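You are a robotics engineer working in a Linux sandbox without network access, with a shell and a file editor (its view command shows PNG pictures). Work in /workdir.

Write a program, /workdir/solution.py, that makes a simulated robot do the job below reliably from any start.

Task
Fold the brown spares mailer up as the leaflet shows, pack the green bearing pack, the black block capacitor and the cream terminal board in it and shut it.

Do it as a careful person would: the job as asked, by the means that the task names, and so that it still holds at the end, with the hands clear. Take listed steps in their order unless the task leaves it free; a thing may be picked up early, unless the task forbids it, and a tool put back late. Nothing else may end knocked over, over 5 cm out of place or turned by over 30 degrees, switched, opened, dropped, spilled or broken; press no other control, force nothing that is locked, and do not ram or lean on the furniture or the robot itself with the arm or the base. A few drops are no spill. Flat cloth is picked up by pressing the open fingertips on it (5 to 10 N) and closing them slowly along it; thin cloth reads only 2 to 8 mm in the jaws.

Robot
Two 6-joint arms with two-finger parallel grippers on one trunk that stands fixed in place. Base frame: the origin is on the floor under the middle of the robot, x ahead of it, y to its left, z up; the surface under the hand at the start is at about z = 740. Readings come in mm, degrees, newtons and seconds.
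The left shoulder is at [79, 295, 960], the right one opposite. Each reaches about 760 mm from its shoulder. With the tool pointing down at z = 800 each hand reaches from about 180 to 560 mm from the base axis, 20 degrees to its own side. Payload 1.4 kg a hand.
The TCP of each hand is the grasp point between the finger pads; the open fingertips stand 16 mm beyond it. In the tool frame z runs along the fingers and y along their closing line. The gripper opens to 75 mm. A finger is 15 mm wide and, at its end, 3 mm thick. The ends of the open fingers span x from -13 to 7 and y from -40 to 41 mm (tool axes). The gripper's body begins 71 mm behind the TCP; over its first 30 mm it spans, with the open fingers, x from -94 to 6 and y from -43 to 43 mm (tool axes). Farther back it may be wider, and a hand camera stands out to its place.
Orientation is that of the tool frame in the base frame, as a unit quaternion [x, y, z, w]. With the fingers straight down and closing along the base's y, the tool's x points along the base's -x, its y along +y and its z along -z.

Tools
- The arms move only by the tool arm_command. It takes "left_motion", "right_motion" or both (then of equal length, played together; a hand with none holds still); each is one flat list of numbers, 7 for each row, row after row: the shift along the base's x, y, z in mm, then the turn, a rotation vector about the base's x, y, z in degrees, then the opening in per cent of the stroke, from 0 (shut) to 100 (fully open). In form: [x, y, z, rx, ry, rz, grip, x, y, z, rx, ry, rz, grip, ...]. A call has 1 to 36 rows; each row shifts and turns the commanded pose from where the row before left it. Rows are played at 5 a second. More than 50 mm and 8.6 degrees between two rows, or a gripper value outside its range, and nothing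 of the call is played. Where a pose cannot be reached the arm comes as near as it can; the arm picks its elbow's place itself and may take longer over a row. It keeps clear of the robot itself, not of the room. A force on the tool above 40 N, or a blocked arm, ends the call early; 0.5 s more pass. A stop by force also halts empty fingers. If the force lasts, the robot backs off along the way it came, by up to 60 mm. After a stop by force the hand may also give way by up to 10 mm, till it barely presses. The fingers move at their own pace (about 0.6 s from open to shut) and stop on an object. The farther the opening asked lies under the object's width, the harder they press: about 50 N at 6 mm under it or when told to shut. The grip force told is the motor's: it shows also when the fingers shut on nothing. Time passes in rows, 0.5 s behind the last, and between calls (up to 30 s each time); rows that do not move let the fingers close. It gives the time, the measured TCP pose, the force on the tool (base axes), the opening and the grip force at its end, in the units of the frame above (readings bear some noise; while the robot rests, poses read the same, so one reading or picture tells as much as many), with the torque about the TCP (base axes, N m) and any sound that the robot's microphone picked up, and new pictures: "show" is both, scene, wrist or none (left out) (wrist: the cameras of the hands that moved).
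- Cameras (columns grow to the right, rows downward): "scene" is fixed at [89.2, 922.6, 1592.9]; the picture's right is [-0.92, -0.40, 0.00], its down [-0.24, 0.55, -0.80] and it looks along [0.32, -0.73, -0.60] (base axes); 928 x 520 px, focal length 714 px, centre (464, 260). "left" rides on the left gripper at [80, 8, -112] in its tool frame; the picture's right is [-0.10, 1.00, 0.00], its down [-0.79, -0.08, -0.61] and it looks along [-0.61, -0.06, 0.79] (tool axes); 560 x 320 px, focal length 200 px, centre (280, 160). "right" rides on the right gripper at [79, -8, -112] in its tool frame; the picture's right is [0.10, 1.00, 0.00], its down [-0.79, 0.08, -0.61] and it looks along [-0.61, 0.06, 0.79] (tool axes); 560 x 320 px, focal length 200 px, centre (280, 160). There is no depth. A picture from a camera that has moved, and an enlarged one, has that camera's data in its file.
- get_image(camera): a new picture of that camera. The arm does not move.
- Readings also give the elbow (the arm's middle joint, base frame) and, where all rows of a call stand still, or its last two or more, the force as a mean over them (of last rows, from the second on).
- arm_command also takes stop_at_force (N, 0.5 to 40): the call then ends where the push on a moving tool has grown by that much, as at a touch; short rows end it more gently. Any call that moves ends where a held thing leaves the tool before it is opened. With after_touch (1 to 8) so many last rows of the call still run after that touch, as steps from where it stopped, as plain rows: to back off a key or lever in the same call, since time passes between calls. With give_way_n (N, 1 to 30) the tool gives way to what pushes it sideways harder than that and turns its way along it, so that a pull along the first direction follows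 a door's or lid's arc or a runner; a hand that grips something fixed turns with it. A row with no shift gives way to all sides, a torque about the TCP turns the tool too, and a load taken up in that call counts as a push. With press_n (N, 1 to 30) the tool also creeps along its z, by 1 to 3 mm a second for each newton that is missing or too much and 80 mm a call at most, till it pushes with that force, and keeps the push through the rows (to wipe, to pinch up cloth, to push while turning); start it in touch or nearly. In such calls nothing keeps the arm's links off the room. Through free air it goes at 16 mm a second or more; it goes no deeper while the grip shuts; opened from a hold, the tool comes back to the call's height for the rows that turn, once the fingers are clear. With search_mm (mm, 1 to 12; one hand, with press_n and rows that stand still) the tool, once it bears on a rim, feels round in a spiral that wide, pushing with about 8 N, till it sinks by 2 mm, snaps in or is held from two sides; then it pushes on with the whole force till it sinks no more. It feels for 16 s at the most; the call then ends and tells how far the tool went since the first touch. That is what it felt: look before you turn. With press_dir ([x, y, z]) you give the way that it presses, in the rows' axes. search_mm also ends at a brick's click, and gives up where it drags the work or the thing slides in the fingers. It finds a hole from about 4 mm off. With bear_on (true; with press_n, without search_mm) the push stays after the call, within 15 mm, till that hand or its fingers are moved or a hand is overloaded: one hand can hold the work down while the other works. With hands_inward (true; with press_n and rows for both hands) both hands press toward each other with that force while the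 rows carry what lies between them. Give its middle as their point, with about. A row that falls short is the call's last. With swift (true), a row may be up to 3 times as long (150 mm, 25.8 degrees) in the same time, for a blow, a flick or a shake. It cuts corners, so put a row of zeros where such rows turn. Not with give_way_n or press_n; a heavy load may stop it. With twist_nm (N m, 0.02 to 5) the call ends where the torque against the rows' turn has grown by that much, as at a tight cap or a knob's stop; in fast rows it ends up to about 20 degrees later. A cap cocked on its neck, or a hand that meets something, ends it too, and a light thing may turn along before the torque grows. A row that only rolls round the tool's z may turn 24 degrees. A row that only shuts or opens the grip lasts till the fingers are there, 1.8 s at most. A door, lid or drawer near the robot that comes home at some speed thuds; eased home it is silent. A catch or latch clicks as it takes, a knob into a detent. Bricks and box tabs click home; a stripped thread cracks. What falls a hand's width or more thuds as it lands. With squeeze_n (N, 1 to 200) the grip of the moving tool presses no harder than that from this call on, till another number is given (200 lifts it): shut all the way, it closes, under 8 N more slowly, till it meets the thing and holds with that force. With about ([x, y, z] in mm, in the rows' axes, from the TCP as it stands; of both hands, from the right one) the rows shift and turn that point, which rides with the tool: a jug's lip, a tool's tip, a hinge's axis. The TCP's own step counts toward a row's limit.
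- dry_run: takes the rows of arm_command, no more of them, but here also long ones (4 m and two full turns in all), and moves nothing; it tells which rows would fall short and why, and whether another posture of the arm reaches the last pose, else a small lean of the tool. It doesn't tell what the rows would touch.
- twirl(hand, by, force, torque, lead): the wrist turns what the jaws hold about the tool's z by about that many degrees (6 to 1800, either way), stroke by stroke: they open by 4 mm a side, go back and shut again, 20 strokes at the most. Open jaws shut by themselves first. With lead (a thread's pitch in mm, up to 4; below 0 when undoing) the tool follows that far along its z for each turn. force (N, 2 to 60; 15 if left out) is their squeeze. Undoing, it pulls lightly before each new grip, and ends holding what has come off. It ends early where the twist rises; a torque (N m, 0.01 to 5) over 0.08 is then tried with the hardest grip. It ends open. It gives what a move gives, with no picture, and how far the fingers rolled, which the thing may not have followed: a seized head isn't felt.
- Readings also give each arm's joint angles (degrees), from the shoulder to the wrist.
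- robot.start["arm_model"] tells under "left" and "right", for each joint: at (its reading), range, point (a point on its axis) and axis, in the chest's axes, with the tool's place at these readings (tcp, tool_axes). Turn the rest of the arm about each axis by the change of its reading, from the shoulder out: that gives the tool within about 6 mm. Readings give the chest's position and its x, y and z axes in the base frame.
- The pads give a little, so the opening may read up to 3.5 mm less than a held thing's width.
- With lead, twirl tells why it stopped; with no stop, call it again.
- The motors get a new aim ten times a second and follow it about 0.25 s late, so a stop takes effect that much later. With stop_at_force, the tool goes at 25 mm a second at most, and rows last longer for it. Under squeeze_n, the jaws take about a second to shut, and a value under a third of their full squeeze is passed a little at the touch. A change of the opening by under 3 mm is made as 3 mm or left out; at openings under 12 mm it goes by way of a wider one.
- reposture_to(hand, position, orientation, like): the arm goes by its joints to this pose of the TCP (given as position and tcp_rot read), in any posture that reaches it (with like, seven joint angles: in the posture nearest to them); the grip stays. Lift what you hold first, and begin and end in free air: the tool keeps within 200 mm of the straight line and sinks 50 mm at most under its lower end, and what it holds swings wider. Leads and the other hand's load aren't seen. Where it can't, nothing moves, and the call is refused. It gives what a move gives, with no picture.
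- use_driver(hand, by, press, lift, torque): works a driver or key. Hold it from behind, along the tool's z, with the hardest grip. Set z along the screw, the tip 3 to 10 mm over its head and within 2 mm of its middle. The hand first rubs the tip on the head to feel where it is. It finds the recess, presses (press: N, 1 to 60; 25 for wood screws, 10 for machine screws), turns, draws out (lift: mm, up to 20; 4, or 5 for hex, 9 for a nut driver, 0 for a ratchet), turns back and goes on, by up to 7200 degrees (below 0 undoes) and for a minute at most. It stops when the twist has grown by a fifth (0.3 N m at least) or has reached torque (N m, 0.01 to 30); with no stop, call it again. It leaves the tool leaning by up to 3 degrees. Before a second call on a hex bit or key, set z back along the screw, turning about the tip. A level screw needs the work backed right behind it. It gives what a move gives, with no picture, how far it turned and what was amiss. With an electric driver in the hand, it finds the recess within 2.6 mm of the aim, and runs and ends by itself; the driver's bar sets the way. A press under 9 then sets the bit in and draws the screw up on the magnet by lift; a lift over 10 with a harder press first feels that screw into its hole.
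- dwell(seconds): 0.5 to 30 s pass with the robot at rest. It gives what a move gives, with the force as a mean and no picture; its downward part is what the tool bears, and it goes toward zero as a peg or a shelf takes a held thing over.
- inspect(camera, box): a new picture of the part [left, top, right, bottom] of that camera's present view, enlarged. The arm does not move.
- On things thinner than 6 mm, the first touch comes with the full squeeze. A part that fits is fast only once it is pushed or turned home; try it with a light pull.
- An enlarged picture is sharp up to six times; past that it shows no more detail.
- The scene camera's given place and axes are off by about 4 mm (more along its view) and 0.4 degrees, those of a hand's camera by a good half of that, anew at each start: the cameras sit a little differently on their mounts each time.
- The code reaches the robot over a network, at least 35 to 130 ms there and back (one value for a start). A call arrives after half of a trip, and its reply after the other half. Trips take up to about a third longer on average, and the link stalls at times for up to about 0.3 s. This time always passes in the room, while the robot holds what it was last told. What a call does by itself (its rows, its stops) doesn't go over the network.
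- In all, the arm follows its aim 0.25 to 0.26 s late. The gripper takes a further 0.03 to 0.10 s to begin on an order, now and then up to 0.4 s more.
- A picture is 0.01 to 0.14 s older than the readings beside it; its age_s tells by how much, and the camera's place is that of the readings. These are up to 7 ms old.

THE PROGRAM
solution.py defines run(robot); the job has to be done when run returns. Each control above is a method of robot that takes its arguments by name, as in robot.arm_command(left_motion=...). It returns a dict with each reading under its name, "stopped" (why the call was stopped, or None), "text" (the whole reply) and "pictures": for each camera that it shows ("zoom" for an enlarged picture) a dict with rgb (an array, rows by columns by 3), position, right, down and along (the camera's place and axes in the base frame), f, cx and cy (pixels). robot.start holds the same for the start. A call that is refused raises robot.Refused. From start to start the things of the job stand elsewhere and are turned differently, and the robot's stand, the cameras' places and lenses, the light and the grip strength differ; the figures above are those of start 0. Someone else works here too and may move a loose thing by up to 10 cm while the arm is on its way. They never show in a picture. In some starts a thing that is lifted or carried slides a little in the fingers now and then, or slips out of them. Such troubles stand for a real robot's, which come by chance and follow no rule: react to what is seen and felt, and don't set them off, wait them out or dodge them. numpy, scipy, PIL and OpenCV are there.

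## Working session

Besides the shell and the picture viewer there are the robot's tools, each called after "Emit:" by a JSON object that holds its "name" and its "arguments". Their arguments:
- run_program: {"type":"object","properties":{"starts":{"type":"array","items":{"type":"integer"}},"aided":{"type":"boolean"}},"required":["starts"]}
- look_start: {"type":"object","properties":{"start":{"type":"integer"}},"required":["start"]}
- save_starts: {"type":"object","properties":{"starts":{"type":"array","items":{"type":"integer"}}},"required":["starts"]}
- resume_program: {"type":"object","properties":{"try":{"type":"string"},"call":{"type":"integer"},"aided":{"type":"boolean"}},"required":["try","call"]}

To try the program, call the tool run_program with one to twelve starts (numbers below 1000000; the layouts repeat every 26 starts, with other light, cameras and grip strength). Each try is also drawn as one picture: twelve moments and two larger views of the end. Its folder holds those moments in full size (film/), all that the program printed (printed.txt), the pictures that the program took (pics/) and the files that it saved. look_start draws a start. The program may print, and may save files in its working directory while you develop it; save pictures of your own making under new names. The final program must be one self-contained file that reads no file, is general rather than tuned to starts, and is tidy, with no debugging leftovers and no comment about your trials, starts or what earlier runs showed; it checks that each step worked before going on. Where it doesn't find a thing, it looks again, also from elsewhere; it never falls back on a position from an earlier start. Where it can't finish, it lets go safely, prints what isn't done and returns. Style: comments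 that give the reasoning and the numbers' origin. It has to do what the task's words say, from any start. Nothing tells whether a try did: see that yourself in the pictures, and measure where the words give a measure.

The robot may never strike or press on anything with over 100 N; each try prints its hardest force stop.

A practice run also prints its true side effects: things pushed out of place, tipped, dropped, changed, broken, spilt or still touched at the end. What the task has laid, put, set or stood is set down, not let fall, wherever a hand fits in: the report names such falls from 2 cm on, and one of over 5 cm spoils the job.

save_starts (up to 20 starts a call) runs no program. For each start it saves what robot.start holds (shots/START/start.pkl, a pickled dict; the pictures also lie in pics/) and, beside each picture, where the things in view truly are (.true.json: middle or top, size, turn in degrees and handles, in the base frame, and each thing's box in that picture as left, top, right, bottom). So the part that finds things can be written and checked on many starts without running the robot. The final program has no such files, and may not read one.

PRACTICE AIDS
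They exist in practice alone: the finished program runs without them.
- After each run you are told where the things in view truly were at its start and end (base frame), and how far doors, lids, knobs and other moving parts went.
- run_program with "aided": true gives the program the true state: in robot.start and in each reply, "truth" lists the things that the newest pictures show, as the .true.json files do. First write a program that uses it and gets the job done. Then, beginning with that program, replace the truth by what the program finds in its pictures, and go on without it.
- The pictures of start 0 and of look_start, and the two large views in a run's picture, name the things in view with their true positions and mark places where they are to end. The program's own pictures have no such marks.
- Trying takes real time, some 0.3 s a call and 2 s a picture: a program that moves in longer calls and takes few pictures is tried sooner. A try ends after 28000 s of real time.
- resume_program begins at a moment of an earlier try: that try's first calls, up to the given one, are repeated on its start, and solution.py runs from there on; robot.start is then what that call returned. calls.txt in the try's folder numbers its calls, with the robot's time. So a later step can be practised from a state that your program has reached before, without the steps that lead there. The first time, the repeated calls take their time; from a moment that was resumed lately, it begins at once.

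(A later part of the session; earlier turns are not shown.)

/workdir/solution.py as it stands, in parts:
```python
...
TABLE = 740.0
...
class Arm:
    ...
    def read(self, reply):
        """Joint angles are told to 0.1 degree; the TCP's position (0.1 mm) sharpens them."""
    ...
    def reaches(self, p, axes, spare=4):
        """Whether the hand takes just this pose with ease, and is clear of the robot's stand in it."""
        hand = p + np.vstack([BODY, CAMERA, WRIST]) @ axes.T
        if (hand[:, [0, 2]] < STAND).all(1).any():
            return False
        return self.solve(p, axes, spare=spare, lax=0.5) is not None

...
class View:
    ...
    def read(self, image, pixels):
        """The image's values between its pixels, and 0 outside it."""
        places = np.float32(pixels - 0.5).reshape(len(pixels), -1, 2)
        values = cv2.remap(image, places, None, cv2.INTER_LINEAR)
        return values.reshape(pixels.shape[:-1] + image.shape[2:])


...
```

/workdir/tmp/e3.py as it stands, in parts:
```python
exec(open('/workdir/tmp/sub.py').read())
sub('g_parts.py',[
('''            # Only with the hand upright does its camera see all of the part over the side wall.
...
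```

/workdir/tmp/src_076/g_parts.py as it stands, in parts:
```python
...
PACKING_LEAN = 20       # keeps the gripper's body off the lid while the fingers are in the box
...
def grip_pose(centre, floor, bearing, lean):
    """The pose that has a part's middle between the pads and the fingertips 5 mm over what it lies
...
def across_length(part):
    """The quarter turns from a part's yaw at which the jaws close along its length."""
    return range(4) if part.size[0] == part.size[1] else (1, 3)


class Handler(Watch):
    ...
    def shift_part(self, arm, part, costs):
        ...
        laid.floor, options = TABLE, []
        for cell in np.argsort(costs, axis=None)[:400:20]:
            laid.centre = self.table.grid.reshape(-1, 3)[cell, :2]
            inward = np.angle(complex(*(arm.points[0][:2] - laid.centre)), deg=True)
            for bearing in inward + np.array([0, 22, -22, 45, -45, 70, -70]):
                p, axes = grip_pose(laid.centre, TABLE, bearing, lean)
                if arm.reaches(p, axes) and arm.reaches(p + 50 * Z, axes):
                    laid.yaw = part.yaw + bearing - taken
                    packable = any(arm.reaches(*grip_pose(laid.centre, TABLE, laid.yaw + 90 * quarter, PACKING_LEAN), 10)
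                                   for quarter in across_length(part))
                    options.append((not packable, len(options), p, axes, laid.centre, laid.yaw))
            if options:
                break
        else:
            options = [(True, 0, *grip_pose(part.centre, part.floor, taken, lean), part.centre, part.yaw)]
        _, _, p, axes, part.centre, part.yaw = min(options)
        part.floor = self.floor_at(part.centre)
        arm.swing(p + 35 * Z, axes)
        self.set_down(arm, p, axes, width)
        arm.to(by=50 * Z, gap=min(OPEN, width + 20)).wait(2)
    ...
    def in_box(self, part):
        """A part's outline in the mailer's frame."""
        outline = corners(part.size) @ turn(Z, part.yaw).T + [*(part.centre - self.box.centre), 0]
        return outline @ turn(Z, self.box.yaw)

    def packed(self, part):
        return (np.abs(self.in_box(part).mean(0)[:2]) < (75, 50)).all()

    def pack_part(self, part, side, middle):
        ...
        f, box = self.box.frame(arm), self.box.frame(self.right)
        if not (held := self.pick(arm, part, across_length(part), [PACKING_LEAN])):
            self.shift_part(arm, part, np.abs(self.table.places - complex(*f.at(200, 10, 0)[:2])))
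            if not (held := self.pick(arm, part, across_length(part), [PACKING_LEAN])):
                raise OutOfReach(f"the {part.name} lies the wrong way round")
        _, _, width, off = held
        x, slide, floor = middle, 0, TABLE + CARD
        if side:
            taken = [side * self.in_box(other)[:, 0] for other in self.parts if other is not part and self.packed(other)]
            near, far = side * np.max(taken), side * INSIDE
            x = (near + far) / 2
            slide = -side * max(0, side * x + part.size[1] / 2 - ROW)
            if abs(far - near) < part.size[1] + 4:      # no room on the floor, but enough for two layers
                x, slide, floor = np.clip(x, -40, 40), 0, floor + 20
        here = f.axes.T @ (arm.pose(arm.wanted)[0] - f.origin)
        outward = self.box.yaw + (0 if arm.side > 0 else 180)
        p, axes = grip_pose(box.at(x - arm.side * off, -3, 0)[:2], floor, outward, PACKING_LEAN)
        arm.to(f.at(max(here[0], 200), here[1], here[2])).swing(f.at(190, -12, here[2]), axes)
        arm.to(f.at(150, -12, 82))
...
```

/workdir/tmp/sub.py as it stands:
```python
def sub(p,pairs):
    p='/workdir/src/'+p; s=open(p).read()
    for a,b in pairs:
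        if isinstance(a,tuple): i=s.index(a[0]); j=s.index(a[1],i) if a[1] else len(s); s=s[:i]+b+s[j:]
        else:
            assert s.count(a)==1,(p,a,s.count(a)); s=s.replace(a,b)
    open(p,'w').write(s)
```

```bash
cd /workdir; cat > tmp/e.py <<'E'
exec(open('/workdir/tmp/sub.py').read())
sub('g_parts.py',[('''                    packable = any(arm.reaches(*grip_pose(laid.centre, TABLE, laid.yaw + 90 * quarter, PACKING_LEAN), 10)
                                   for quarter in across_length(part))
''','''                    packable = any(
                        arm.reaches(*grip_pose(laid.centre, TABLE, laid.yaw + 90 * quarter, PACKING_LEAN), 10)
                        for quarter in across_length(part))
'''),('''            taken = [side * self.in_box(other)[:, 0] for other in self.parts if other is not part and self.packed(other)]
''','''            taken = [side * self.in_box(other)[:, 0]
                     for other in self.parts if other is not part and self.packed(other)]
''')])
E
python3 tmp/e.py; ./final.sh; grep -n -i -E "\b(trial|trials|earlier|runs?|starts?|debug|todo|used to|showed|turned out|practice|tuned)\b" solution.py | grep -E '#|"""|^\S+\s+[A-Za-z ,.;:]+$' | cut -c1-170; cat src/m_sides.py | grep -v '#d$'; sed -n 1,149p src/n_lid.py | grep -v '#d$'
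```

```text
2399 solution.py
304:        """Queue a move by the joints, for free air: it never runs into a joint's limit."""
499:    """The mailer's frame as one hand sees it: x runs out to that hand's side, so one description
1717:        """Start a flap that lies flat on the table, so that a fingertip fits under it.
1959:        fingertips start low: a wall that is pushed past upright jams its ear on the side panel. They

# ------------------------------------------------------------------------------- the side walls


class SideJaws:
    """A hand at a side wall. Its upper fingertip bears on the inner wall, 38 mm from the crease;
    the lower one later holds the outer wall up. The tilt is the fingers' from upright, outward."""
    Y, RADIUS = -14, 38

    def __init__(self, arm, box):
        self.arm, self.f = arm, box.frame(arm)

    def at(self, x, z):
        return self.f.at(x, self.Y, z)

    def ray(self, angle):
        """The way of a panel that is folded up so far from flat."""
        return self.f.way(cos(angle), 0, sin(angle))

    def axes(self, tilt):
        """The hand leans toward the robot to keep its body off the lid."""
        lean = np.interp(tilt, [35, 55], [32, 22])
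        return self.f.aim((-sin(tilt) * cos(lean), sin(lean), -cos(tilt) * cos(lean)), -Y)

    def contact(self, outer, inner):
        """Where the upper fingertip is with the outer wall at one angle and the inner wall at the
        other to it. Of the two creases between them the one farther from the finger yields first.
        While the inner wall is flatter than the finger, its rim rides on the finger."""
        top, way = outer + np.interp(inner, [0, 50, 120, 150], [0, 16, 75, 92]), outer + inner
        steep, rest = max(way, 42), INNER_END - INNER - self.RADIUS
        return (self.at(OUTER, CARD / 2) + (TOP - OUTER) * self.ray(outer) + (INNER - TOP) * self.ray(top)
                + (self.RADIUS + rest) * self.ray(way) - rest * self.ray(steep) + 3.5 * self.ray(steep - 90))

    def to(self, p, tilt, gap, force=(0, 0, 0), couple=0, shut=False):
        """Queue the upper fingertip to p, where it pushes with that force."""
        middle = p + gap / 2 * self.ray(-tilt)
        moment = np.cross(p - middle, force) + couple * np.cross(self.ray(0), self.ray(90))
        self.arm.to(middle, self.axes(tilt), 0 if shut else gap, speed=70, push=np.r_[force, moment])

    def between(self, p, lower, force=(0, 0, 0)):
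        """The same, with the lower fingertip at a point too."""
        gap = np.linalg.norm(p - lower)
        self.to(p, np.degrees(np.arcsin((p - lower)[2] / gap)), gap, force)

    def straddle(self, p, tilt, x, force, **more):
        """The same, with the lower finger touching the outer wall at x: with its tip or, tilted
        inward, with its face on the wall's top corner."""
        out, _, up = self.f.axes.T @ (self.at(x, 60) - p)
        self.to(p, tilt, out / cos(tilt) if tilt > 0 else out * cos(tilt) - up * sin(tilt), force, **more)


class SideFolder(WallFolder):
    def sides(self):
        """An inner wall is prised only after that side's ears, or the hand would hook it. The side
        whose wing was prised is rolled first, while the back wall still leans that wing out of the way."""
        first, second = self.wing_hand, self.other(self.wing_hand)
        for arm in (second, first):
            side = SIDES[arm.side]
            self.fold({side + "front ear": (86, 68), side + "back ear": (86, 68)}, self.fold_ears, arm)
            self.fold({side + "inner wall": (11, 7.5)}, self.prise_side, arm)
        self.latch_side(first, True)
        self.latch_side(second, False)

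    def prise_side(self, arm, effort):
        """No farther than 36 degrees, and less under a harder grip, which carries it farther: a crease
        that was bent more would later yield before the one above it, and the tabs would miss their slots."""
        self.prise(arm, (INNER, -10), X, INNER_END - INNER, 36 - 2 * min(effort, 2), effort, least_lean=20)

    def iron_side(self, arm):
        """Stroke a side flat that a failed try has left curled. That takes half of the curl out."""
        f = self.box.frame(arm)
        self.hold_inside(self.other(arm))
        self.press(arm, f.at(110, -12, CARD), f.aim((-0.1, 0.55, -1), -Y), 3)
        arm.to(by=f.way(90, 0, 0), push=f.way(3, 0, -4), speed=40).to(push=-6 * Z)
        self.dwell(8)
        self.release(arm)

    def latch_side(self, arm, first):
        """Each of the two tabs clicks as it drops into its slot, and the wall then stays upright."""
        side, self.clicks = SIDES[arm.side], 0
        locked = {side + name: angle for name, angle in (
            ("outer wall", 89.5), ("wall top", 82), ("inner wall", 98), ("front ear", 90), ("back ear", 90))}
        for count in range(4):
            outer, top, inner = (self.box.angles[side + name] for name in ("outer wall", "wall top", "inner wall"))
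            if count and outer < 25 < top + inner:
                self.attempt(self.iron_side, arm)
                self.look({side + "outer wall": 0, side + "wall top": top / 2, side + "inner wall": inner / 2})
            elif outer < 25 and top + inner < 6 + 2 * count:
                self.fold({side + "inner wall": (11, 7.5)}, self.prise_side, arm)
            self.recentre(count)
            self.attempt(self.roll_side, arm, first)
            self.look(locked | {"front wall": 88, "back wall": 89}, [side + "outer wall"])
            if self.box.angles[side + "outer wall"] > 80 and (self.clicks >= 2 or count >= 2):
                self.box, self.free = self.box.but(locked), self.free - set(locked)
                return
        raise Stuck(f"the {side}side wall did not latch")

    def roll_side(self, arm, first):
        """The wall's top clears the ears only while the front and back walls are within 5 degrees
        of upright. Till the first side holds them so, the hands have to."""
        holder = self.other(arm)
        self.hold_inside(holder)
        for end, leans in ((1, self.box.angles["back wall"] < 64), (-1, True)):
            if first and leans:
                self.prop(arm, end)
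                self.unprop(arm, end)
        self.raise_side(arm)
        self.meet()
        holder.to().back(95)
        if first:
            self.prop(holder, 1)
        else:
            holder.posture(REST, OPEN)
        self.play()
        if arm.miss()[2] > 11.5:    # with no card to bear its push the hand sinks by 15 mm, else by 6
            raise Stopped("the side wall did not come up")
        self.close_side(arm)
        if first:
            self.unprop(holder, 1)
        self.play()
        arm.wait(2, 50).to().back(70)
        self.play(squeeze_n=200)
        self.lift(arm, 130)

    def prop(self, arm, end):
        """Push the back (1) or the front (-1) wall upright, where its ears meet the base."""
        f = self.box.frame(arm)
        axes = f.aim((-3, 0.1, -1), -Y) if end > 0 else f.aim((-1, 0.5, -1), X - Y)
        if end > 0:     # round the lid's wing, and in under it
            y = WALL + 22 + 42 / np.tan(np.radians(np.clip(self.box.angles["back wall"], 35, 75)))
            arm.swing(f.at(165, 0, 85), axes, 0).to(f.at(165, y + 5, 60)).to(f.at(69, y, 42))
        else:
            arm.swing(f.at(95, -85, 110), axes, 0).to(f.at(69, -85, 42))
        self.settle(arm, 3)
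        arm.to(f.at(69, 60 if end > 0 else -64, 42), push=f.way(0, -1.2 * end, 0), speed=60).wait(2)

    def unprop(self, arm, end):
        f = self.box.frame(arm)
        arm.to(f.at(72, end * 85, 42)).to(f.at(165, 95, 70) if end > 0 else f.at(110, -80, 85))

    def raise_side(self, arm):
        """Lift the side by its inner wall while the jaws open, till the outer wall is upright
        against the lower fingertip and the inner wall lies level under the upper one."""
        jaws = SideJaws(arm, self.box)
        if self.box.angles[SIDES[arm.side] + "outer wall"] > 25:    # it has been up before, and stands half rolled
            p, lower = jaws.contact(90, 86), jaws.at(94, 30)
            arm.swing(jaws.at(170, 120), jaws.axes(35), 60)
            for out, up, inward, down in ((55, 45, 0, 0), (55, 12, 0, 0), (28, 12, 0, 0), (14, 12, 2, 0),
                                          (0, 12, 4, 0), (0, 0, 3, 2)):
                shift = jaws.f.way(out, 0, up)
                jaws.between(p + shift, lower + shift, inward * jaws.ray(180) - down * Z)
            return
        # Tilted any farther, the gripper's body would not clear a part that is parked there.
        self.slip_under(arm, jaws.at(220, 0), jaws.at(196, 0), jaws.axes(49))
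        if arm.miss() @ jaws.ray(180) > 12:
            raise Stopped("the fingertip did not get under the inner wall")
        for outer, inner, gap in ((10, 20, 0), (20, 22, 0), (30, 24, 20), (40, 26, 45), (52, 28, 68),
                                  (66, 30, 70), (78, 34, 70)):
            jaws.to(jaws.contact(outer, inner), 56, gap, (1 + outer / 100) * jaws.ray(outer + inner / 2 + 90))
        # The push on the inner wall, square to it, turns from inward to downward.
        for outer, inner, x, z, inward, down in ((90, 36, 108, 34, 2.4, 1.5), (91, 52, 102, 32, 2, 2.5),
                                                 (91, 70, 97, 31, 1.1, 3.3), (90, 86, 94, 30, 0.5, 3.8)):
            jaws.between(jaws.contact(outer, inner), jaws.at(x, z), inward * jaws.ray(180) - down * Z)

    def close_side(self, arm):
        """Roll the inner wall down and pinch it to the outer one. The tabs would jam on the base,
        so the hand rolls outward as it shuts, which lifts them; rolled inward, it drives them home."""
        jaws = SideJaws(arm, self.box)
        for inner, tilt, x in ((102, 22, 93), (118, 10, 92), (132, 0, 91), (145, -7, 91), (157, -12, 90.5)):
            jaws.straddle(jaws.contact(89, inner), tilt, x, -4.5 * Z)
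        self.play()
        if np.linalg.norm(arm.miss()) > 20:
            raise Stopped("the inner wall does not roll down")
        for x, z, tilt in ((69, 24, -10), (74, 26, -6), (80, 28, 0)):
            jaws.straddle(jaws.at(x, z), tilt, 90, -4 * Z, shut=True)
        arm.wait(3)
        self.play(squeeze_n=22)
        for z, tilt in ((26.5, -7), (25, -14), (23, -21)):
            jaws.straddle(jaws.at(80, z), tilt, 90, -9 * Z, shut=True, couple=400)
            self.play()
            if self.clicks >= 2:
                break
        arm.to(arm.pose()[0], jaws.axes(0), push=-2 * Z)

# -------------------------------------------------------------------------------------- the lid

DEPTH = TUCK - LID      # of the lid, from its hinge to the tuck's crease


class LidFrame(Frame):
    """The mailer's frame once the back wall is upright. The lid's angles count from upright toward
    the front."""

    def __init__(self, arm, box):
        super().__init__(box.centre, box.yaw, arm.side)

    def ray(self, angle):
        return self.way(0, -sin(angle), cos(angle))

    def on_lid(self, x, height, lid):
        return self.at(x, WALL + 1, LID - WALL + CARD / 2) + height * self.ray(lid)


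class Job(SideFolder):
    def fill(self):
        for effort in range(3):
            if self.box.angles["lid"] < -12:
                break
            self.recentre(effort)
            self.attempt(self.lean_lid, self.right, effort)
            self.look({"lid": -26}, ["lid"])
        self.pack()

    def lean_lid(self, arm, effort):
        """Bend the lid back with the fingertips, out of the way of the hands that pack."""
        f, lid = LidFrame(arm, self.box), self.box.angles["lid"]

        def before(angle):
            return f.on_lid(62, 72, angle) + 5 * f.ray(angle + 90)

        self.hold_inside(self.other(arm))
        arm.swing(before(lid + 25) + f.way(40, -25, 30), f.aim((-0.68, 0.62, -0.42), -Y), 0).to(before(lid + 25))
        for angle in np.linspace(lid, -54 - 4 * effort, 6):
            arm.to(before(angle), push=np.clip((lid - angle) / 8, 0, 2.5) * f.ray(angle - 90))
        self.insist(arm, 3)
        arm.to(before(-30)).to(before(0)).back(50)
        self.release(arm)

    def flaps(self):
        """A wing under 88 degrees would land on the side wall's top."""
        for arm in (self.right, self.left):
            self.fold({SIDES[arm.side] + "lid wing": (93, 89)}, self.fold_wing, arm)
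        self.fold({"tuck": (52, 40)}, self.crease_tuck, self.left, also={"lid": -12})

    def shut(self):
        """The fingers feel whether the lid is home, and the pictures show whether it stays so."""
        for effort in range(5):
            self.recentre(effort)
            pressed = self.attempt(self.shut_lid, self.right)
            self.look({"lid": 90, "tuck": 88}, ["lid"])
            if pressed and self.box.angles["lid"] > 85:
                return
        raise Stuck("the lid did not stay shut")

    def fold_wing(self, arm, effort):
        """The other hand clasps its own side wall meanwhile."""
        holder = self.other(arm)
        f = self.box.frame(holder)
        p = f.at(85, -28, 46)
        holder.swing(p + 65 * Z, f.aim((0, sin(40), -cos(40)), -Y), 36).to(p + 25 * Z)
        self.settle(holder, 2)
        holder.to(p, speed=60).wait(3, 6).to(push=-7 * Z)
        self.pinch_wing(arm, min(170, 156 + 6 * effort))
        self.meet()
        holder.to().wait(2, 36).to(by=65 * Z)
        self.lift(arm, 160)

    def pinch_wing(self, arm, top):
        """The hand comes from the side. Its front finger sweeps the wing round while the other goes
        behind the lid; then the jaws close till the wing is at the angle `top`."""
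        f = LidFrame(arm, self.box)
        lid, wing = self.box.angles["lid"], self.box.angles[SIDES[arm.side] + "lid wing"]
        up, front = f.ray(lid), f.ray(lid + 90)
        axes = attitude(f.way(-cos(15), 0, 0) - up * sin(15) - front * sin(10), -up)
        across = axes[:, 1] * np.sign(axes[:, 1] @ front)

        def jaws(x, ahead, gap, push=(0, 0, 0), speed=80):
            """`ahead` is how far the front finger's pad is in front of the lid. The wing is swept
            low down, or the lid would give instead."""
            p = f.on_lid(x, np.interp(x, [42, 77], [56, 36]), lid) + ahead * front
            arm.to(p - gap / 2 * across, axes, gap, push, speed)

        def behind(angle):
            """The jaws whose front finger bears on the wing at this angle, 37 mm from its crease."""
            ahead = 37 * sin(angle) - 3 * cos(angle) + np.interp(angle, [0, 20, 60, 100], [0, 10, 8, 0])
            gap = max(30, ahead + np.interp(angle, [70, 120], [20, 8]))
            return WING + 37 * cos(angle) + 2 * sin(angle), ahead, gap

        x, ahead, gap = (113, -16, 30) if wing < 40 else behind(wing - 25)
        arm.swing(f.on_lid(155, 70, lid) + (ahead - 10) * front - gap / 2 * across, axes, gap)
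        jaws(x, ahead, gap)
        self.settle(arm, 3)
        for angle in range(0 if wing < 40 else 80, 121, 20):
            force = np.clip((angle - wing) / 10, 0, 2.8)
            jaws(*behind(angle), force * (f.way(-sin(angle), 0, 0) + max(0, cos(angle)) * front), 30 + angle / 3)
        ahead = 48.8 * sin(top) - 5
        jaws(42, 30, 39, f.way(-2, 0, 0))
        jaws(26, 27, 37, f.way(-2, 0, 0))
        jaws(26, ahead, ahead + 11)
        arm.wait(2)
        self.dwell(6)
        jaws(27, 40, 54)
        jaws(36, 58, OPEN)
        jaws(130, 68, OPEN, speed=150)

    def crease_tuck(self, arm, effort):
        """Pinch the tuck at its crease and roll it forward to 95 degrees. It keeps some 53, so that
        its spring will hold the shut lid against the front wall."""
        f, lid = LidFrame(arm, self.box), self.box.angles["lid"]

        def pose(lid, pitch, gap, beyond=8):
            """The rear finger's pad on the tuck, which points along `pitch`."""
            axes = attitude(-f.ray(pitch) * cos(20) - f.way(sin(20), 0, 0), f.way(1, 0, 0))
            return f.on_lid(15, DEPTH, lid) + beyond * f.ray(pitch) + (gap - CARD) / 2 * f.ray(pitch - 90), axes

        arm.swing(*pose(lid, lid + 38, 60, 75), 60).to(*pose(lid, lid + 38, 60, 25))
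        self.settle(arm, 2.5)
        arm.to(*pose(lid, lid + 38, 60), speed=60)
        for gap in (45, 33, 22, 12, 3):
            arm.to(*pose(lid, lid + 38, gap), gap)
        arm.wait(2, 0)
        self.play()
        bend = 170 * np.cross(f.ray(0), f.ray(90))
        for angles in np.linspace((lid, lid + 38), (-14, 78), 6)[1:]:
            arm.to(*pose(*angles, CARD), push=np.r_[-4 * Z, bend])
        self.dwell(6)
        arm.to(*pose(-12, 60, CARD), push=-4 * Z).to(*pose(-9, 46, CARD), push=-3 * Z).to().wait(2, 30).back(70)

    def back_up(self, arm):
        """Stand the fingertips on the table against the back wall, so the box can't slide that way."""
        f = self.box.frame(arm)
        axes = f.aim((-1.6, -0.08, -1), -Y)
        p = f.at(15, WALL + CARD / 2 + 5, 0) + lowest(axes) * Z
        arm.swing(p + f.way(130, 20, 110), axes, 0).to(p + f.way(20, 20, 40)).to(p + f.way(0, 12, 6))
        self.settle(arm, 2)
        arm.to(p + f.way(0, -2, 4), speed=25).wait(1).to(p, push=-min(12, arm.firmest()) * Z)
```

```bash
cd /workdir; cp solution.py tmp/final_076.py; rm -rf tmp/src_076; cp -r src tmp/src_076; md5sum solution.py
```

```text
56a06a24a82537144e5d6a7d2727a862  solution.py
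```

Emit:
{"name": "run_program", "arguments": {"starts": [78,81,83,85,87,89,91,93,95,97,100,102]}}

```text
start 78: the program ran to its end; ended at 825 s after 382 calls; force stops 0; side effects: none; picture: runs/076_start78/film.png
truly, at the start (base frame, mm): brown spares mailer middle [395.0, -4.0, 742.0], turned -66.0 degrees; green bearing pack middle [532.0, 241.0, 749.0], turned 15.0 degrees; brown spares mailer inside top [399.0, -2.0, 743.0], turned -66.0 degrees; black block capacitor middle [444.0, 214.0, 750.0], turned 22.0 degrees; cream terminal board middle [333.0, -248.0, 751.0], turned -71.0 degrees; brown spares mailer left inner wall middle [322.0, 162.0, 742.0], turned to -0.0 degrees (shut 90.0, open 0.0); brown spares mailer left wall top middle [334.0, 133.0, 742.0], turned to -0.0 degrees (shut 90.0, open 0.0); brown spares mailer right front ear middle [362.0, -138.0, 742.0], turned to -0.0 degrees (shut 90.0, open 0.0); brown spares mailer front wall middle [317.0, -38.0, 742.0], turned to -0.0 degrees (shut 90.0, open 0.0); brown spares mailer left outer wall middle [347.0, 104.0, 742.0], turned to -0.0 degrees (shut 90.0, open 0.0); brown spares mailer left back ear middle [428.0, 131.0, 742.0], turned to -0.0 degrees (shut 90.0, open 0.0); brown spares mailer right outer wall middle [443.0, -111.0, 742.0], turned to -0.0 degrees (shut 90.0, open 0.0); brown spares mailer left front ear middle [274.0, 63.0, 742.0], turned to -0.0 degrees (shut 90.0, open 0.0); brown spares mailer right wall top middle [456.0, -141.0, 742.0], turned to -0.0 degrees (shut 90.0, open 0.0); brown spares mailer right inner wall middle [468.0, -170.0, 742.0], turned to -0.0 degrees (shut 90.0, open 0.0); brown spares mailer left lid wing middle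 [511.0, 155.0, 742.0], turned to -0.0 degrees (shut 90.0, open 0.0)
truly, at the end (base frame, mm): brown spares mailer middle [404.0, 5.0, 741.0], turned -87.0 degrees; green bearing pack middle [404.0, 2.0, 752.0], turned -88.0 degrees; brown spares mailer inside top [408.0, 6.0, 743.0], turned -87.0 degrees; cream terminal board middle [407.0, -41.0, 754.0], turned 2.0 degrees; brown spares mailer left wall top middle [399.0, 90.0, 800.0], turned to 81.1 degrees (shut 90.0, open 0.0); brown spares mailer right wall top middle [409.0, -80.0, 800.0], turned to 81.8 degrees (shut 90.0, open 0.0); brown spares mailer left front ear middle [367.0, 89.0, 770.0], turned to 89.5 degrees (shut 90.0, open 0.0); brown spares mailer right front ear middle [377.0, -81.0, 770.0], turned to 89.5 degrees (shut 90.0, open 0.0); brown spares mailer left outer wall middle [399.0, 94.0, 771.0], turned to 89.6 degrees (shut 90.0, open 0.0); brown spares mailer left lid wing middle [400.0, 81.0, 776.0], turned to 93.2 degrees (shut 90.0, open 0.0); brown spares mailer left inner wall middle [400.0, 87.0, 772.0], turned to 98.1 degrees (shut 90.0, open 0.0); brown spares mailer right outer wall middle [409.0, -83.0, 771.0], turned to 89.6 degrees (shut 90.0, open 0.0); brown spares mailer right lid wing middle [408.0, -71.0, 776.0], turned to 92.5 degrees (shut 90.0, open 0.0); brown spares mailer right inner wall middle [409.0, -76.0, 772.0], turned to 97.4 degrees (shut 90.0, open 0.0); brown spares mailer left back ear middle [430.0, 92.0, 769.0], turned to 89.5 degrees (shut 90.0, open 0.0); brown spares mailer right back ear middle [440.0, -78.0, 769.0], turned to 89.5 degrees (shut 90.0, open 0.0)
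truly, parts that move: brown spares mailer left inner wall turns from 90 (shut) to 0 (open) degrees: -0 at the start, -0.4 to 100.7 on the way, 98.1 at the end; brown spares mailer left wall top turns from 90 (shut) to 0 (open) degrees: -0 at the start, -0.1 to 98.7 on the way, 81.1 at the end; brown spares mailer right front ear turns from 90 (shut) to 0 (open) degrees: -0 at the start, -40.9 to 154 on the way, 89.5 at the end; brown spares mailer front wall turns from 90 (shut) to 0 (open) degrees: -0 at the start, -0 to 150 on the way, 89.1 at the end; brown spares mailer left outer wall turns from 90 (shut) to 0 (open) degrees: -0 at the start, -0.1 to 90.4 on the way, 89.6 at the end; brown spares mailer left back ear turns from 90 (shut) to 0 (open) degrees: -0 at the start, -6.4 to 148.1 on the way, 89.5 at the end; brown spares mailer right outer wall turns from 90 (shut) to 0 (open) degrees: -0 at the start, -0.1 to 90.4 on the way, 89.6 at the end; brown spares mailer left front ear turns from 90 (shut) to 0 (open) degrees: -0 at the start, -40.9 to 149.4 on the way, 89.5 at the end

start 81: the program ran to its end; ended at 890 s after 404 calls; force stops 1, the hardest at 40 N; side effects: none; picture: runs/076_start81/film.png
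truly, at the start (base frame, mm): brown spares mailer middle [348.0, -19.0, 742.0], turned 146.0 degrees; green bearing pack middle [305.0, 221.0, 749.0], turned 139.0 degrees; brown spares mailer inside top [346.0, -22.0, 743.0], turned 146.0 degrees; black block capacitor middle [423.0, 243.0, 750.0], turned -169.0 degrees; cream terminal board middle [347.0, -373.0, 751.0], turned -84.0 degrees; brown spares mailer back wall middle [300.0, -90.0, 742.0], turned to -0.1 degrees (shut 90.0, open 0.0); brown spares mailer lid middle [254.0, -160.0, 742.0], turned to -0.0 degrees (shut 90.0, open 0.0); brown spares mailer left back ear middle [393.0, -150.0, 742.0], turned to -0.0 degrees (shut 90.0, open 0.0); brown spares mailer left lid wing middle [335.0, -215.0, 742.0], turned to -0.0 degrees (shut 90.0, open 0.0); brown spares mailer right back ear middle [210.0, -28.0, 742.0], turned to -0.0 degrees (shut 90.0, open 0.0); brown spares mailer left outer wall middle [446.0, -84.0, 742.0], turned to -0.0 degrees (shut 90.0, open 0.0); brown spares mailer right lid wing middle [172.0, -106.0, 742.0], turned to -0.0 degrees (shut 90.0, open 0.0); brown spares mailer tuck flap middle [210.0, -227.0, 742.0], turned to 0.0 degrees (shut 90.0, open 0.0); brown spares mailer left wall top middle [473.0, -102.0, 742.0], turned to -0.0 degrees (shut 90.0, open 0.0); brown spares mailer right outer wall middle [250.0, 46.0, 742.0], turned to -0.0 degrees (shut 90.0, open 0.0); brown spares mailer right front ear middle [303.0, 112.0, 742.0], turned to -0.0 degrees (shut 90.0, open 0.0)
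truly, at the end (base frame, mm): brown spares mailer middle [411.0, -18.0, 741.0], turned -84.0 degrees; green bearing pack middle [408.0, 26.0, 752.0], turned 97.0 degrees; brown spares mailer inside top [415.0, -18.0, 743.0], turned -84.0 degrees; black block capacitor middle [411.0, -20.0, 753.0], turned -174.0 degrees; brown spares mailer right wall top middle [420.0, -103.0, 800.0], turned to 82.5 degrees (shut 90.0, open 0.0); brown spares mailer left wall top middle [402.0, 66.0, 800.0], turned to 79.5 degrees (shut 90.0, open 0.0); brown spares mailer right lid wing middle [420.0, -93.0, 776.0], turned to 93.7 degrees (shut 90.0, open 0.0); brown spares mailer right outer wall middle [421.0, -106.0, 771.0], turned to 89.6 degrees (shut 90.0, open 0.0); brown spares mailer left outer wall middle [402.0, 70.0, 771.0], turned to 89.6 degrees (shut 90.0, open 0.0); brown spares mailer right inner wall middle [420.0, -99.0, 772.0], turned to 96.8 degrees (shut 90.0, open 0.0); brown spares mailer left inner wall middle [403.0, 63.0, 772.0], turned to 99.7 degrees (shut 90.0, open 0.0); brown spares mailer left lid wing middle [404.0, 57.0, 776.0], turned to 94.5 degrees (shut 90.0, open 0.0); brown spares mailer lid middle [412.0, -18.0, 797.0], turned to 91.1 degrees (shut 90.0, open 0.0); brown spares mailer front wall middle [355.0, -24.0, 770.0], turned to 89.1 degrees (shut 90.0, open 0.0); brown spares mailer tuck flap middle [358.0, -24.0, 769.0], turned to 88.5 degrees (shut 90.0, open 0.0); brown spares mailer back wall middle [467.0, -12.0, 771.0], turned to 91.3 degrees (shut 90.0, open 0.0)
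truly, parts that move: brown spares mailer back wall turns from 90 (shut) to 0 (open) degrees: -0.1 at the start, -0.1 to 134.4 on the way, 91.3 at the end; brown spares mailer lid turns from 90 (shut) to 0 (open) degrees: -0 at the start, -45.2 to 91.1 on the way, 91.1 at the end; brown spares mailer left back ear turns from 90 (shut) to 0 (open) degrees: -0 at the start, -0.3 to 143.6 on the way, 89.5 at the end; brown spares mailer left lid wing turns from 90 (shut) to 0 (open) degrees: -0 at the start, -0 to 160.2 on the way, 94.5 at the end; brown spares mailer right back ear turns from 90 (shut) to 0 (open) degrees: -0 at the start, -0.4 to 147.1 on the way, 89.5 at the end; brown spares mailer left outer wall turns from 90 (shut) to 0 (open) degrees: -0 at the start, -0.1 to 90.5 on the way, 89.6 at the end; brown spares mailer right lid wing turns from 90 (shut) to 0 (open) degrees: -0 at the start, -0.9 to 158.8 on the way, 93.7 at the end; brown spares mailer tuck flap turns from 90 (shut) to 0 (open) degrees: 0 at the start, -1.3 to 124.4 on the way, 88.5 at the end

start 83: the program ran to its end; ended at 905 s after 426 calls; force stops 0; side effects: none; picture: runs/076_start83/film.png
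truly, at the start (base frame, mm): brown spares mailer middle [412.0, 86.0, 742.0], turned -84.0 degrees; green bearing pack middle [565.0, 330.0, 749.0], turned -128.0 degrees; brown spares mailer inside top [416.0, 87.0, 743.0], turned -84.0 degrees; black block capacitor middle [476.0, 472.0, 750.0], turned -70.0 degrees; cream terminal board middle [504.0, -232.0, 751.0], turned 81.0 degrees; curved phase paper middle [452.0, -460.0, 770.0], turned 0.0 degrees; curved phase paper middle [492.0, -460.0, 770.0], turned 0.0 degrees; brown spares mailer left front ear middle [317.0, 187.0, 742.0], turned to -0.0 degrees (shut 90.0, open 0.0); brown spares mailer left inner wall middle [393.0, 267.0, 742.0], turned to -0.0 degrees (shut 90.0, open 0.0); phase paper holder middle [510.0, -460.0, 752.0], turned 0.0 degrees; curved phase paper middle [532.0, -460.0, 770.0], turned 0.0 degrees; brown spares mailer left wall top middle [396.0, 235.0, 742.0], turned to -0.0 degrees (shut 90.0, open 0.0); brown spares mailer left outer wall middle [400.0, 203.0, 742.0], turned to -0.0 degrees (shut 90.0, open 0.0); curved phase paper middle [572.0, -460.0, 770.0], turned 0.0 degrees; brown spares mailer front wall middle [327.0, 78.0, 742.0], turned to -0.0 degrees (shut 90.0, open 0.0); brown spares mailer left back ear middle [484.0, 204.0, 742.0], turned to -0.0 degrees (shut 90.0, open 0.0)
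truly, at the end (base frame, mm): brown spares mailer middle [431.0, 5.0, 741.0], turned -90.0 degrees; green bearing pack middle [429.0, 3.0, 752.0], turned -179.0 degrees; brown spares mailer inside top [435.0, 5.0, 743.0], turned -90.0 degrees; cream terminal board middle [427.0, -40.0, 754.0], turned -178.0 degrees; brown spares mailer left wall top middle [431.0, 90.0, 800.0], turned to 80.6 degrees (shut 90.0, open 0.0); brown spares mailer right wall top middle [432.0, -80.0, 800.0], turned to 80.7 degrees (shut 90.0, open 0.0); brown spares mailer left front ear middle [399.0, 90.0, 770.0], turned to 89.5 degrees (shut 90.0, open 0.0); brown spares mailer right front ear middle [400.0, -81.0, 770.0], turned to 89.5 degrees (shut 90.0, open 0.0); brown spares mailer left outer wall middle [431.0, 93.0, 771.0], turned to 89.6 degrees (shut 90.0, open 0.0); brown spares mailer right outer wall middle [432.0, -84.0, 771.0], turned to 89.6 degrees (shut 90.0, open 0.0); brown spares mailer left lid wing middle [431.0, 80.0, 776.0], turned to 94.4 degrees (shut 90.0, open 0.0); brown spares mailer right lid wing middle [432.0, -71.0, 776.0], turned to 92.7 degrees (shut 90.0, open 0.0); brown spares mailer left inner wall middle [431.0, 86.0, 772.0], turned to 98.6 degrees (shut 90.0, open 0.0); brown spares mailer right inner wall middle [432.0, -77.0, 772.0], turned to 98.5 degrees (shut 90.0, open 0.0); brown spares mailer left back ear middle [462.0, 90.0, 769.0], turned to 89.5 degrees (shut 90.0, open 0.0); brown spares mailer right back ear middle [463.0, -80.0, 769.0], turned to 89.5 degrees (shut 90.0, open 0.0)
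truly, parts that move: brown spares mailer left front ear turns from 90 (shut) to 0 (open) degrees: -0 at the start, -31.9 to 150.8 on the way, 89.5 at the end; brown spares mailer left inner wall turns from 90 (shut) to 0 (open) degrees: -0 at the start, -0.3 to 108.4 on the way, 98.6 at the end; brown spares mailer left wall top turns from 90 (shut) to 0 (open) degrees: -0 at the start, -0.2 to 98.7 on the way, 80.6 at the end; brown spares mailer left outer wall turns from 90 (shut) to 0 (open) degrees: -0 at the start, -0.1 to 90.5 on the way, 89.6 at the end; brown spares mailer front wall turns from 90 (shut) to 0 (open) degrees: -0 at the start, -0 to 147.9 on the way, 89.1 at the end; brown spares mailer left back ear turns from 90 (shut) to 0 (open) degrees: -0 at the start, -3 to 149.8 on the way, 89.5 at the end; brown spares mailer right inner wall turns from 90 (shut) to 0 (open) degrees: -0 at the start, -0.4 to 100.8 on the way, 98.5 at the end; brown spares mailer right front ear turns from 90 (shut) to 0 (open) degrees: -0 at the start, -31.9 to 148.8 on the way, 89.5 at the end

start 85: the program ran to its end; ended at 588 s after 199 calls; force stops 0; side effects: none; picture: runs/076_start85/film.png
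truly, at the start (base frame, mm): brown spares mailer middle [446.0, 5.0, 742.0], turned -40.0 degrees; green bearing pack middle [331.0, 467.0, 749.0], turned -127.0 degrees; brown spares mailer inside top [449.0, 8.0, 743.0], turned -40.0 degrees; black block capacitor middle [511.0, 346.0, 750.0], turned -160.0 degrees; cream terminal board middle [403.0, -174.0, 751.0], turned 160.0 degrees; brown spares mailer left front ear middle [308.0, 11.0, 742.0], turned to -0.0 degrees (shut 90.0, open 0.0); brown spares mailer front wall middle [391.0, -60.0, 742.0], turned to -0.0 degrees (shut 90.0, open 0.0); brown spares mailer left inner wall middle [308.0, 122.0, 742.0], turned to -0.0 degrees (shut 90.0, open 0.0); brown spares mailer left wall top middle [332.0, 101.0, 742.0], turned to -0.0 degrees (shut 90.0, open 0.0); brown spares mailer left back ear middle [417.0, 140.0, 742.0], turned to -0.0 degrees (shut 90.0, open 0.0); brown spares mailer left outer wall middle [357.0, 80.0, 742.0], turned to -0.0 degrees (shut 90.0, open 0.0); brown spares mailer left lid wing middle [482.0, 198.0, 742.0], turned to -0.0 degrees (shut 90.0, open 0.0); brown spares mailer right front ear middle [476.0, -131.0, 742.0], turned to -0.0 degrees (shut 90.0, open 0.0); brown spares mailer right outer wall middle [536.0, -71.0, 742.0], turned to -0.0 degrees (shut 90.0, open 0.0); brown spares mailer back wall middle [502.0, 70.0, 742.0], turned to -0.1 degrees (shut 90.0, open 0.0); brown spares mailer lid middle [556.0, 134.0, 742.0], turned to -0.0 degrees (shut 90.0, open 0.0)
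truly, at the end (base frame, mm): brown spares mailer middle [417.0, 1.0, 741.0], turned -87.0 degrees; green bearing pack middle [331.0, 467.0, 749.0], turned -127.0 degrees; brown spares mailer inside top [421.0, 1.0, 743.0], turned -87.0 degrees; black block capacitor middle [511.0, 346.0, 750.0], turned -160.0 degrees; cream terminal board middle [588.0, -342.0, 751.0], turned 176.0 degrees; brown spares mailer left front ear middle [348.0, 107.0, 768.0], turned to -0.5 degrees (shut 90.0, open 0.0); brown spares mailer left lid wing middle [506.0, 102.0, 850.0], turned to 19.1 degrees (shut 90.0, open 0.0); brown spares mailer right front ear middle [382.0, -86.0, 775.0], turned to 91.5 degrees (shut 90.0, open 0.0); brown spares mailer left inner wall middle [408.0, 182.0, 742.0], turned to -0.0 degrees (shut 90.0, open 0.0); brown spares mailer left wall top middle [410.0, 150.0, 742.0], turned to -0.0 degrees (shut 90.0, open 0.0); brown spares mailer right lid wing middle [522.0, -93.0, 847.0], turned to 0.1 degrees (shut 90.0, open 0.0); brown spares mailer right inner wall middle [426.0, -181.0, 742.0], turned to 0.0 degrees (shut 90.0, open 0.0); brown spares mailer left outer wall middle [411.0, 118.0, 742.0], turned to 0.0 degrees (shut 90.0, open 0.0); brown spares mailer right wall top middle [425.0, -149.0, 742.0], turned to -0.0 degrees (shut 90.0, open 0.0); brown spares mailer left back ear middle [477.0, 113.0, 768.0], turned to 0.8 degrees (shut 90.0, open 0.0); brown spares mailer right outer wall middle [423.0, -117.0, 742.0], turned to 0.0 degrees (shut 90.0, open 0.0)
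truly, parts that move: brown spares mailer left front ear turns from 90 (shut) to 0 (open) degrees: -0 at the start, -13.3 to 0.1 on the way, -0.5 at the end; brown spares mailer front wall turns from 90 (shut) to 0 (open) degrees: -0 at the start, -0 to 141.2 on the way, 74.8 at the end; brown spares mailer left inner wall turns from 90 (shut) to 0 (open) degrees: -0 at the start, -0 to -0 on the way, -0 at the end; brown spares mailer left wall top turns from 90 (shut) to 0 (open) degrees: -0 at the start, -0 to -0 on the way, -0 at the end; brown spares mailer left back ear turns from 90 (shut) to 0 (open) degrees: -0 at the start, -2.9 to 1 on the way, 0.8 at the end; brown spares mailer left outer wall turns from 90 (shut) to 0 (open) degrees: -0 at the start, -0 to 0.1 on the way, 0 at the end; brown spares mailer left lid wing turns from 90 (shut) to 0 (open) degrees: -0 at the start, -0 to 37.9 on the way, 19.1 at the end; brown spares mailer right front ear turns from 90 (shut) to 0 (open) degrees: -0 at the start, -13.3 to 156.2 on the way, 91.5 at the end
Stopped: the right front ear did not stay folded. Not done: fold the ears in and roll the side walls; pack the parts; fold the wings and the tuck; shut the lid.

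start 87: the program ran to its end; ended at 301 s after 75 calls; force stops 0; side effects: none; picture: runs/076_start87/film.png
truly, at the start (base frame, mm): brown spares mailer middle [405.0, 148.0, 742.0], turned -166.0 degrees; green bearing pack middle [332.0, 437.0, 749.0], turned 170.0 degrees; brown spares mailer inside top [405.0, 144.0, 743.0], turned -166.0 degrees; black block capacitor middle [499.0, 367.0, 750.0], turned -144.0 degrees; cream terminal board middle [266.0, -216.0, 751.0], turned -49.0 degrees; brown spares mailer right back ear middle [319.0, 40.0, 742.0], turned to -0.0 degrees (shut 90.0, open 0.0); brown spares mailer right lid wing middle [351.0, -41.0, 742.0], turned to -0.0 degrees (shut 90.0, open 0.0); brown spares mailer right inner wall middle [228.0, 104.0, 742.0], turned to -0.0 degrees (shut 90.0, open 0.0); brown spares mailer right wall top middle [259.0, 111.0, 742.0], turned to -0.0 degrees (shut 90.0, open 0.0); brown spares mailer right outer wall middle [291.0, 119.0, 742.0], turned to -0.0 degrees (shut 90.0, open 0.0); brown spares mailer right front ear middle [277.0, 203.0, 742.0], turned to -0.0 degrees (shut 90.0, open 0.0); brown spares mailer front wall middle [384.0, 231.0, 742.0], turned to -0.0 degrees (shut 90.0, open 0.0); brown spares mailer lid middle [446.0, -16.0, 742.0], turned to -0.0 degrees (shut 90.0, open 0.0); brown spares mailer back wall middle [425.0, 65.0, 742.0], turned to -0.1 degrees (shut 90.0, open 0.0); brown spares mailer tuck flap middle [466.0, -94.0, 742.0], turned to 0.0 degrees (shut 90.0, open 0.0); brown spares mailer left front ear middle [490.0, 256.0, 742.0], turned to -0.0 degrees (shut 90.0, open 0.0)
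truly, at the end (base frame, mm): brown spares mailer middle [405.0, 148.0, 742.0], turned -166.0 degrees; green bearing pack middle [332.0, 437.0, 749.0], turned 170.0 degrees; brown spares mailer inside top [405.0, 144.0, 743.0], turned -166.0 degrees; black block capacitor middle [499.0, 367.0, 750.0], turned -144.0 degrees; cream terminal board middle [266.0, -216.0, 751.0], turned -49.0 degrees; brown spares mailer right front ear middle [277.0, 203.0, 742.0], turned to -0.0 degrees (shut 90.0, open 0.0); brown spares mailer front wall middle [384.0, 231.0, 742.0], turned to -0.0 degrees (shut 90.0, open 0.0); brown spares mailer right outer wall middle [291.0, 119.0, 742.0], turned to -0.0 degrees (shut 90.0, open 0.0); brown spares mailer right wall top middle [259.0, 111.0, 742.0], turned to -0.0 degrees (shut 90.0, open 0.0); brown spares mailer right inner wall middle [228.0, 104.0, 742.0], turned to -0.0 degrees (shut 90.0, open 0.0); brown spares mailer right lid wing middle [351.0, -41.0, 742.0], turned to -0.0 degrees (shut 90.0, open 0.0); brown spares mailer tuck flap middle [466.0, -94.0, 742.0], turned to 0.0 degrees (shut 90.0, open 0.0); brown spares mailer right back ear middle [319.0, 40.0, 742.0], turned to -0.0 degrees (shut 90.0, open 0.0); brown spares mailer left front ear middle [490.0, 256.0, 742.0], turned to -0.0 degrees (shut 90.0, open 0.0); brown spares mailer back wall middle [425.0, 65.0, 742.0], turned to -0.1 degrees (shut 90.0, open 0.0); brown spares mailer lid middle [446.0, -16.0, 742.0], turned to -0.0 degrees (shut 90.0, open 0.0)
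truly, parts that move: brown spares mailer right back ear turns from 90 (shut) to 0 (open) degrees: -0 at the start, -0 to -0 on the way, -0 at the end; brown spares mailer right lid wing turns from 90 (shut) to 0 (open) degrees: -0 at the start, -0 to -0 on the way, -0 at the end; brown spares mailer right inner wall turns from 90 (shut) to 0 (open) degrees: -0 at the start, -0 to -0 on the way, -0 at the end; brown spares mailer right wall top turns from 90 (shut) to 0 (open) degrees: -0 at the start, -0 to -0 on the way, -0 at the end; brown spares mailer right outer wall turns from 90 (shut) to 0 (open) degrees: -0 at the start, -0 to -0 on the way, -0 at the end; brown spares mailer right front ear turns from 90 (shut) to 0 (open) degrees: -0 at the start, -0 to -0 on the way, -0 at the end; brown spares mailer front wall turns from 90 (shut) to 0 (open) degrees: -0 at the start, -0 to -0 on the way, -0 at the end; brown spares mailer lid turns from 90 (shut) to 0 (open) degrees: -0 at the start, -0 to -0 on the way, -0 at the end
Stopped: the flat blank could not be measured. Not done: set the blank out; raise the front and back walls; fold the ears in and roll the side walls; pack the parts; fold the wings and the tuck; shut the lid.

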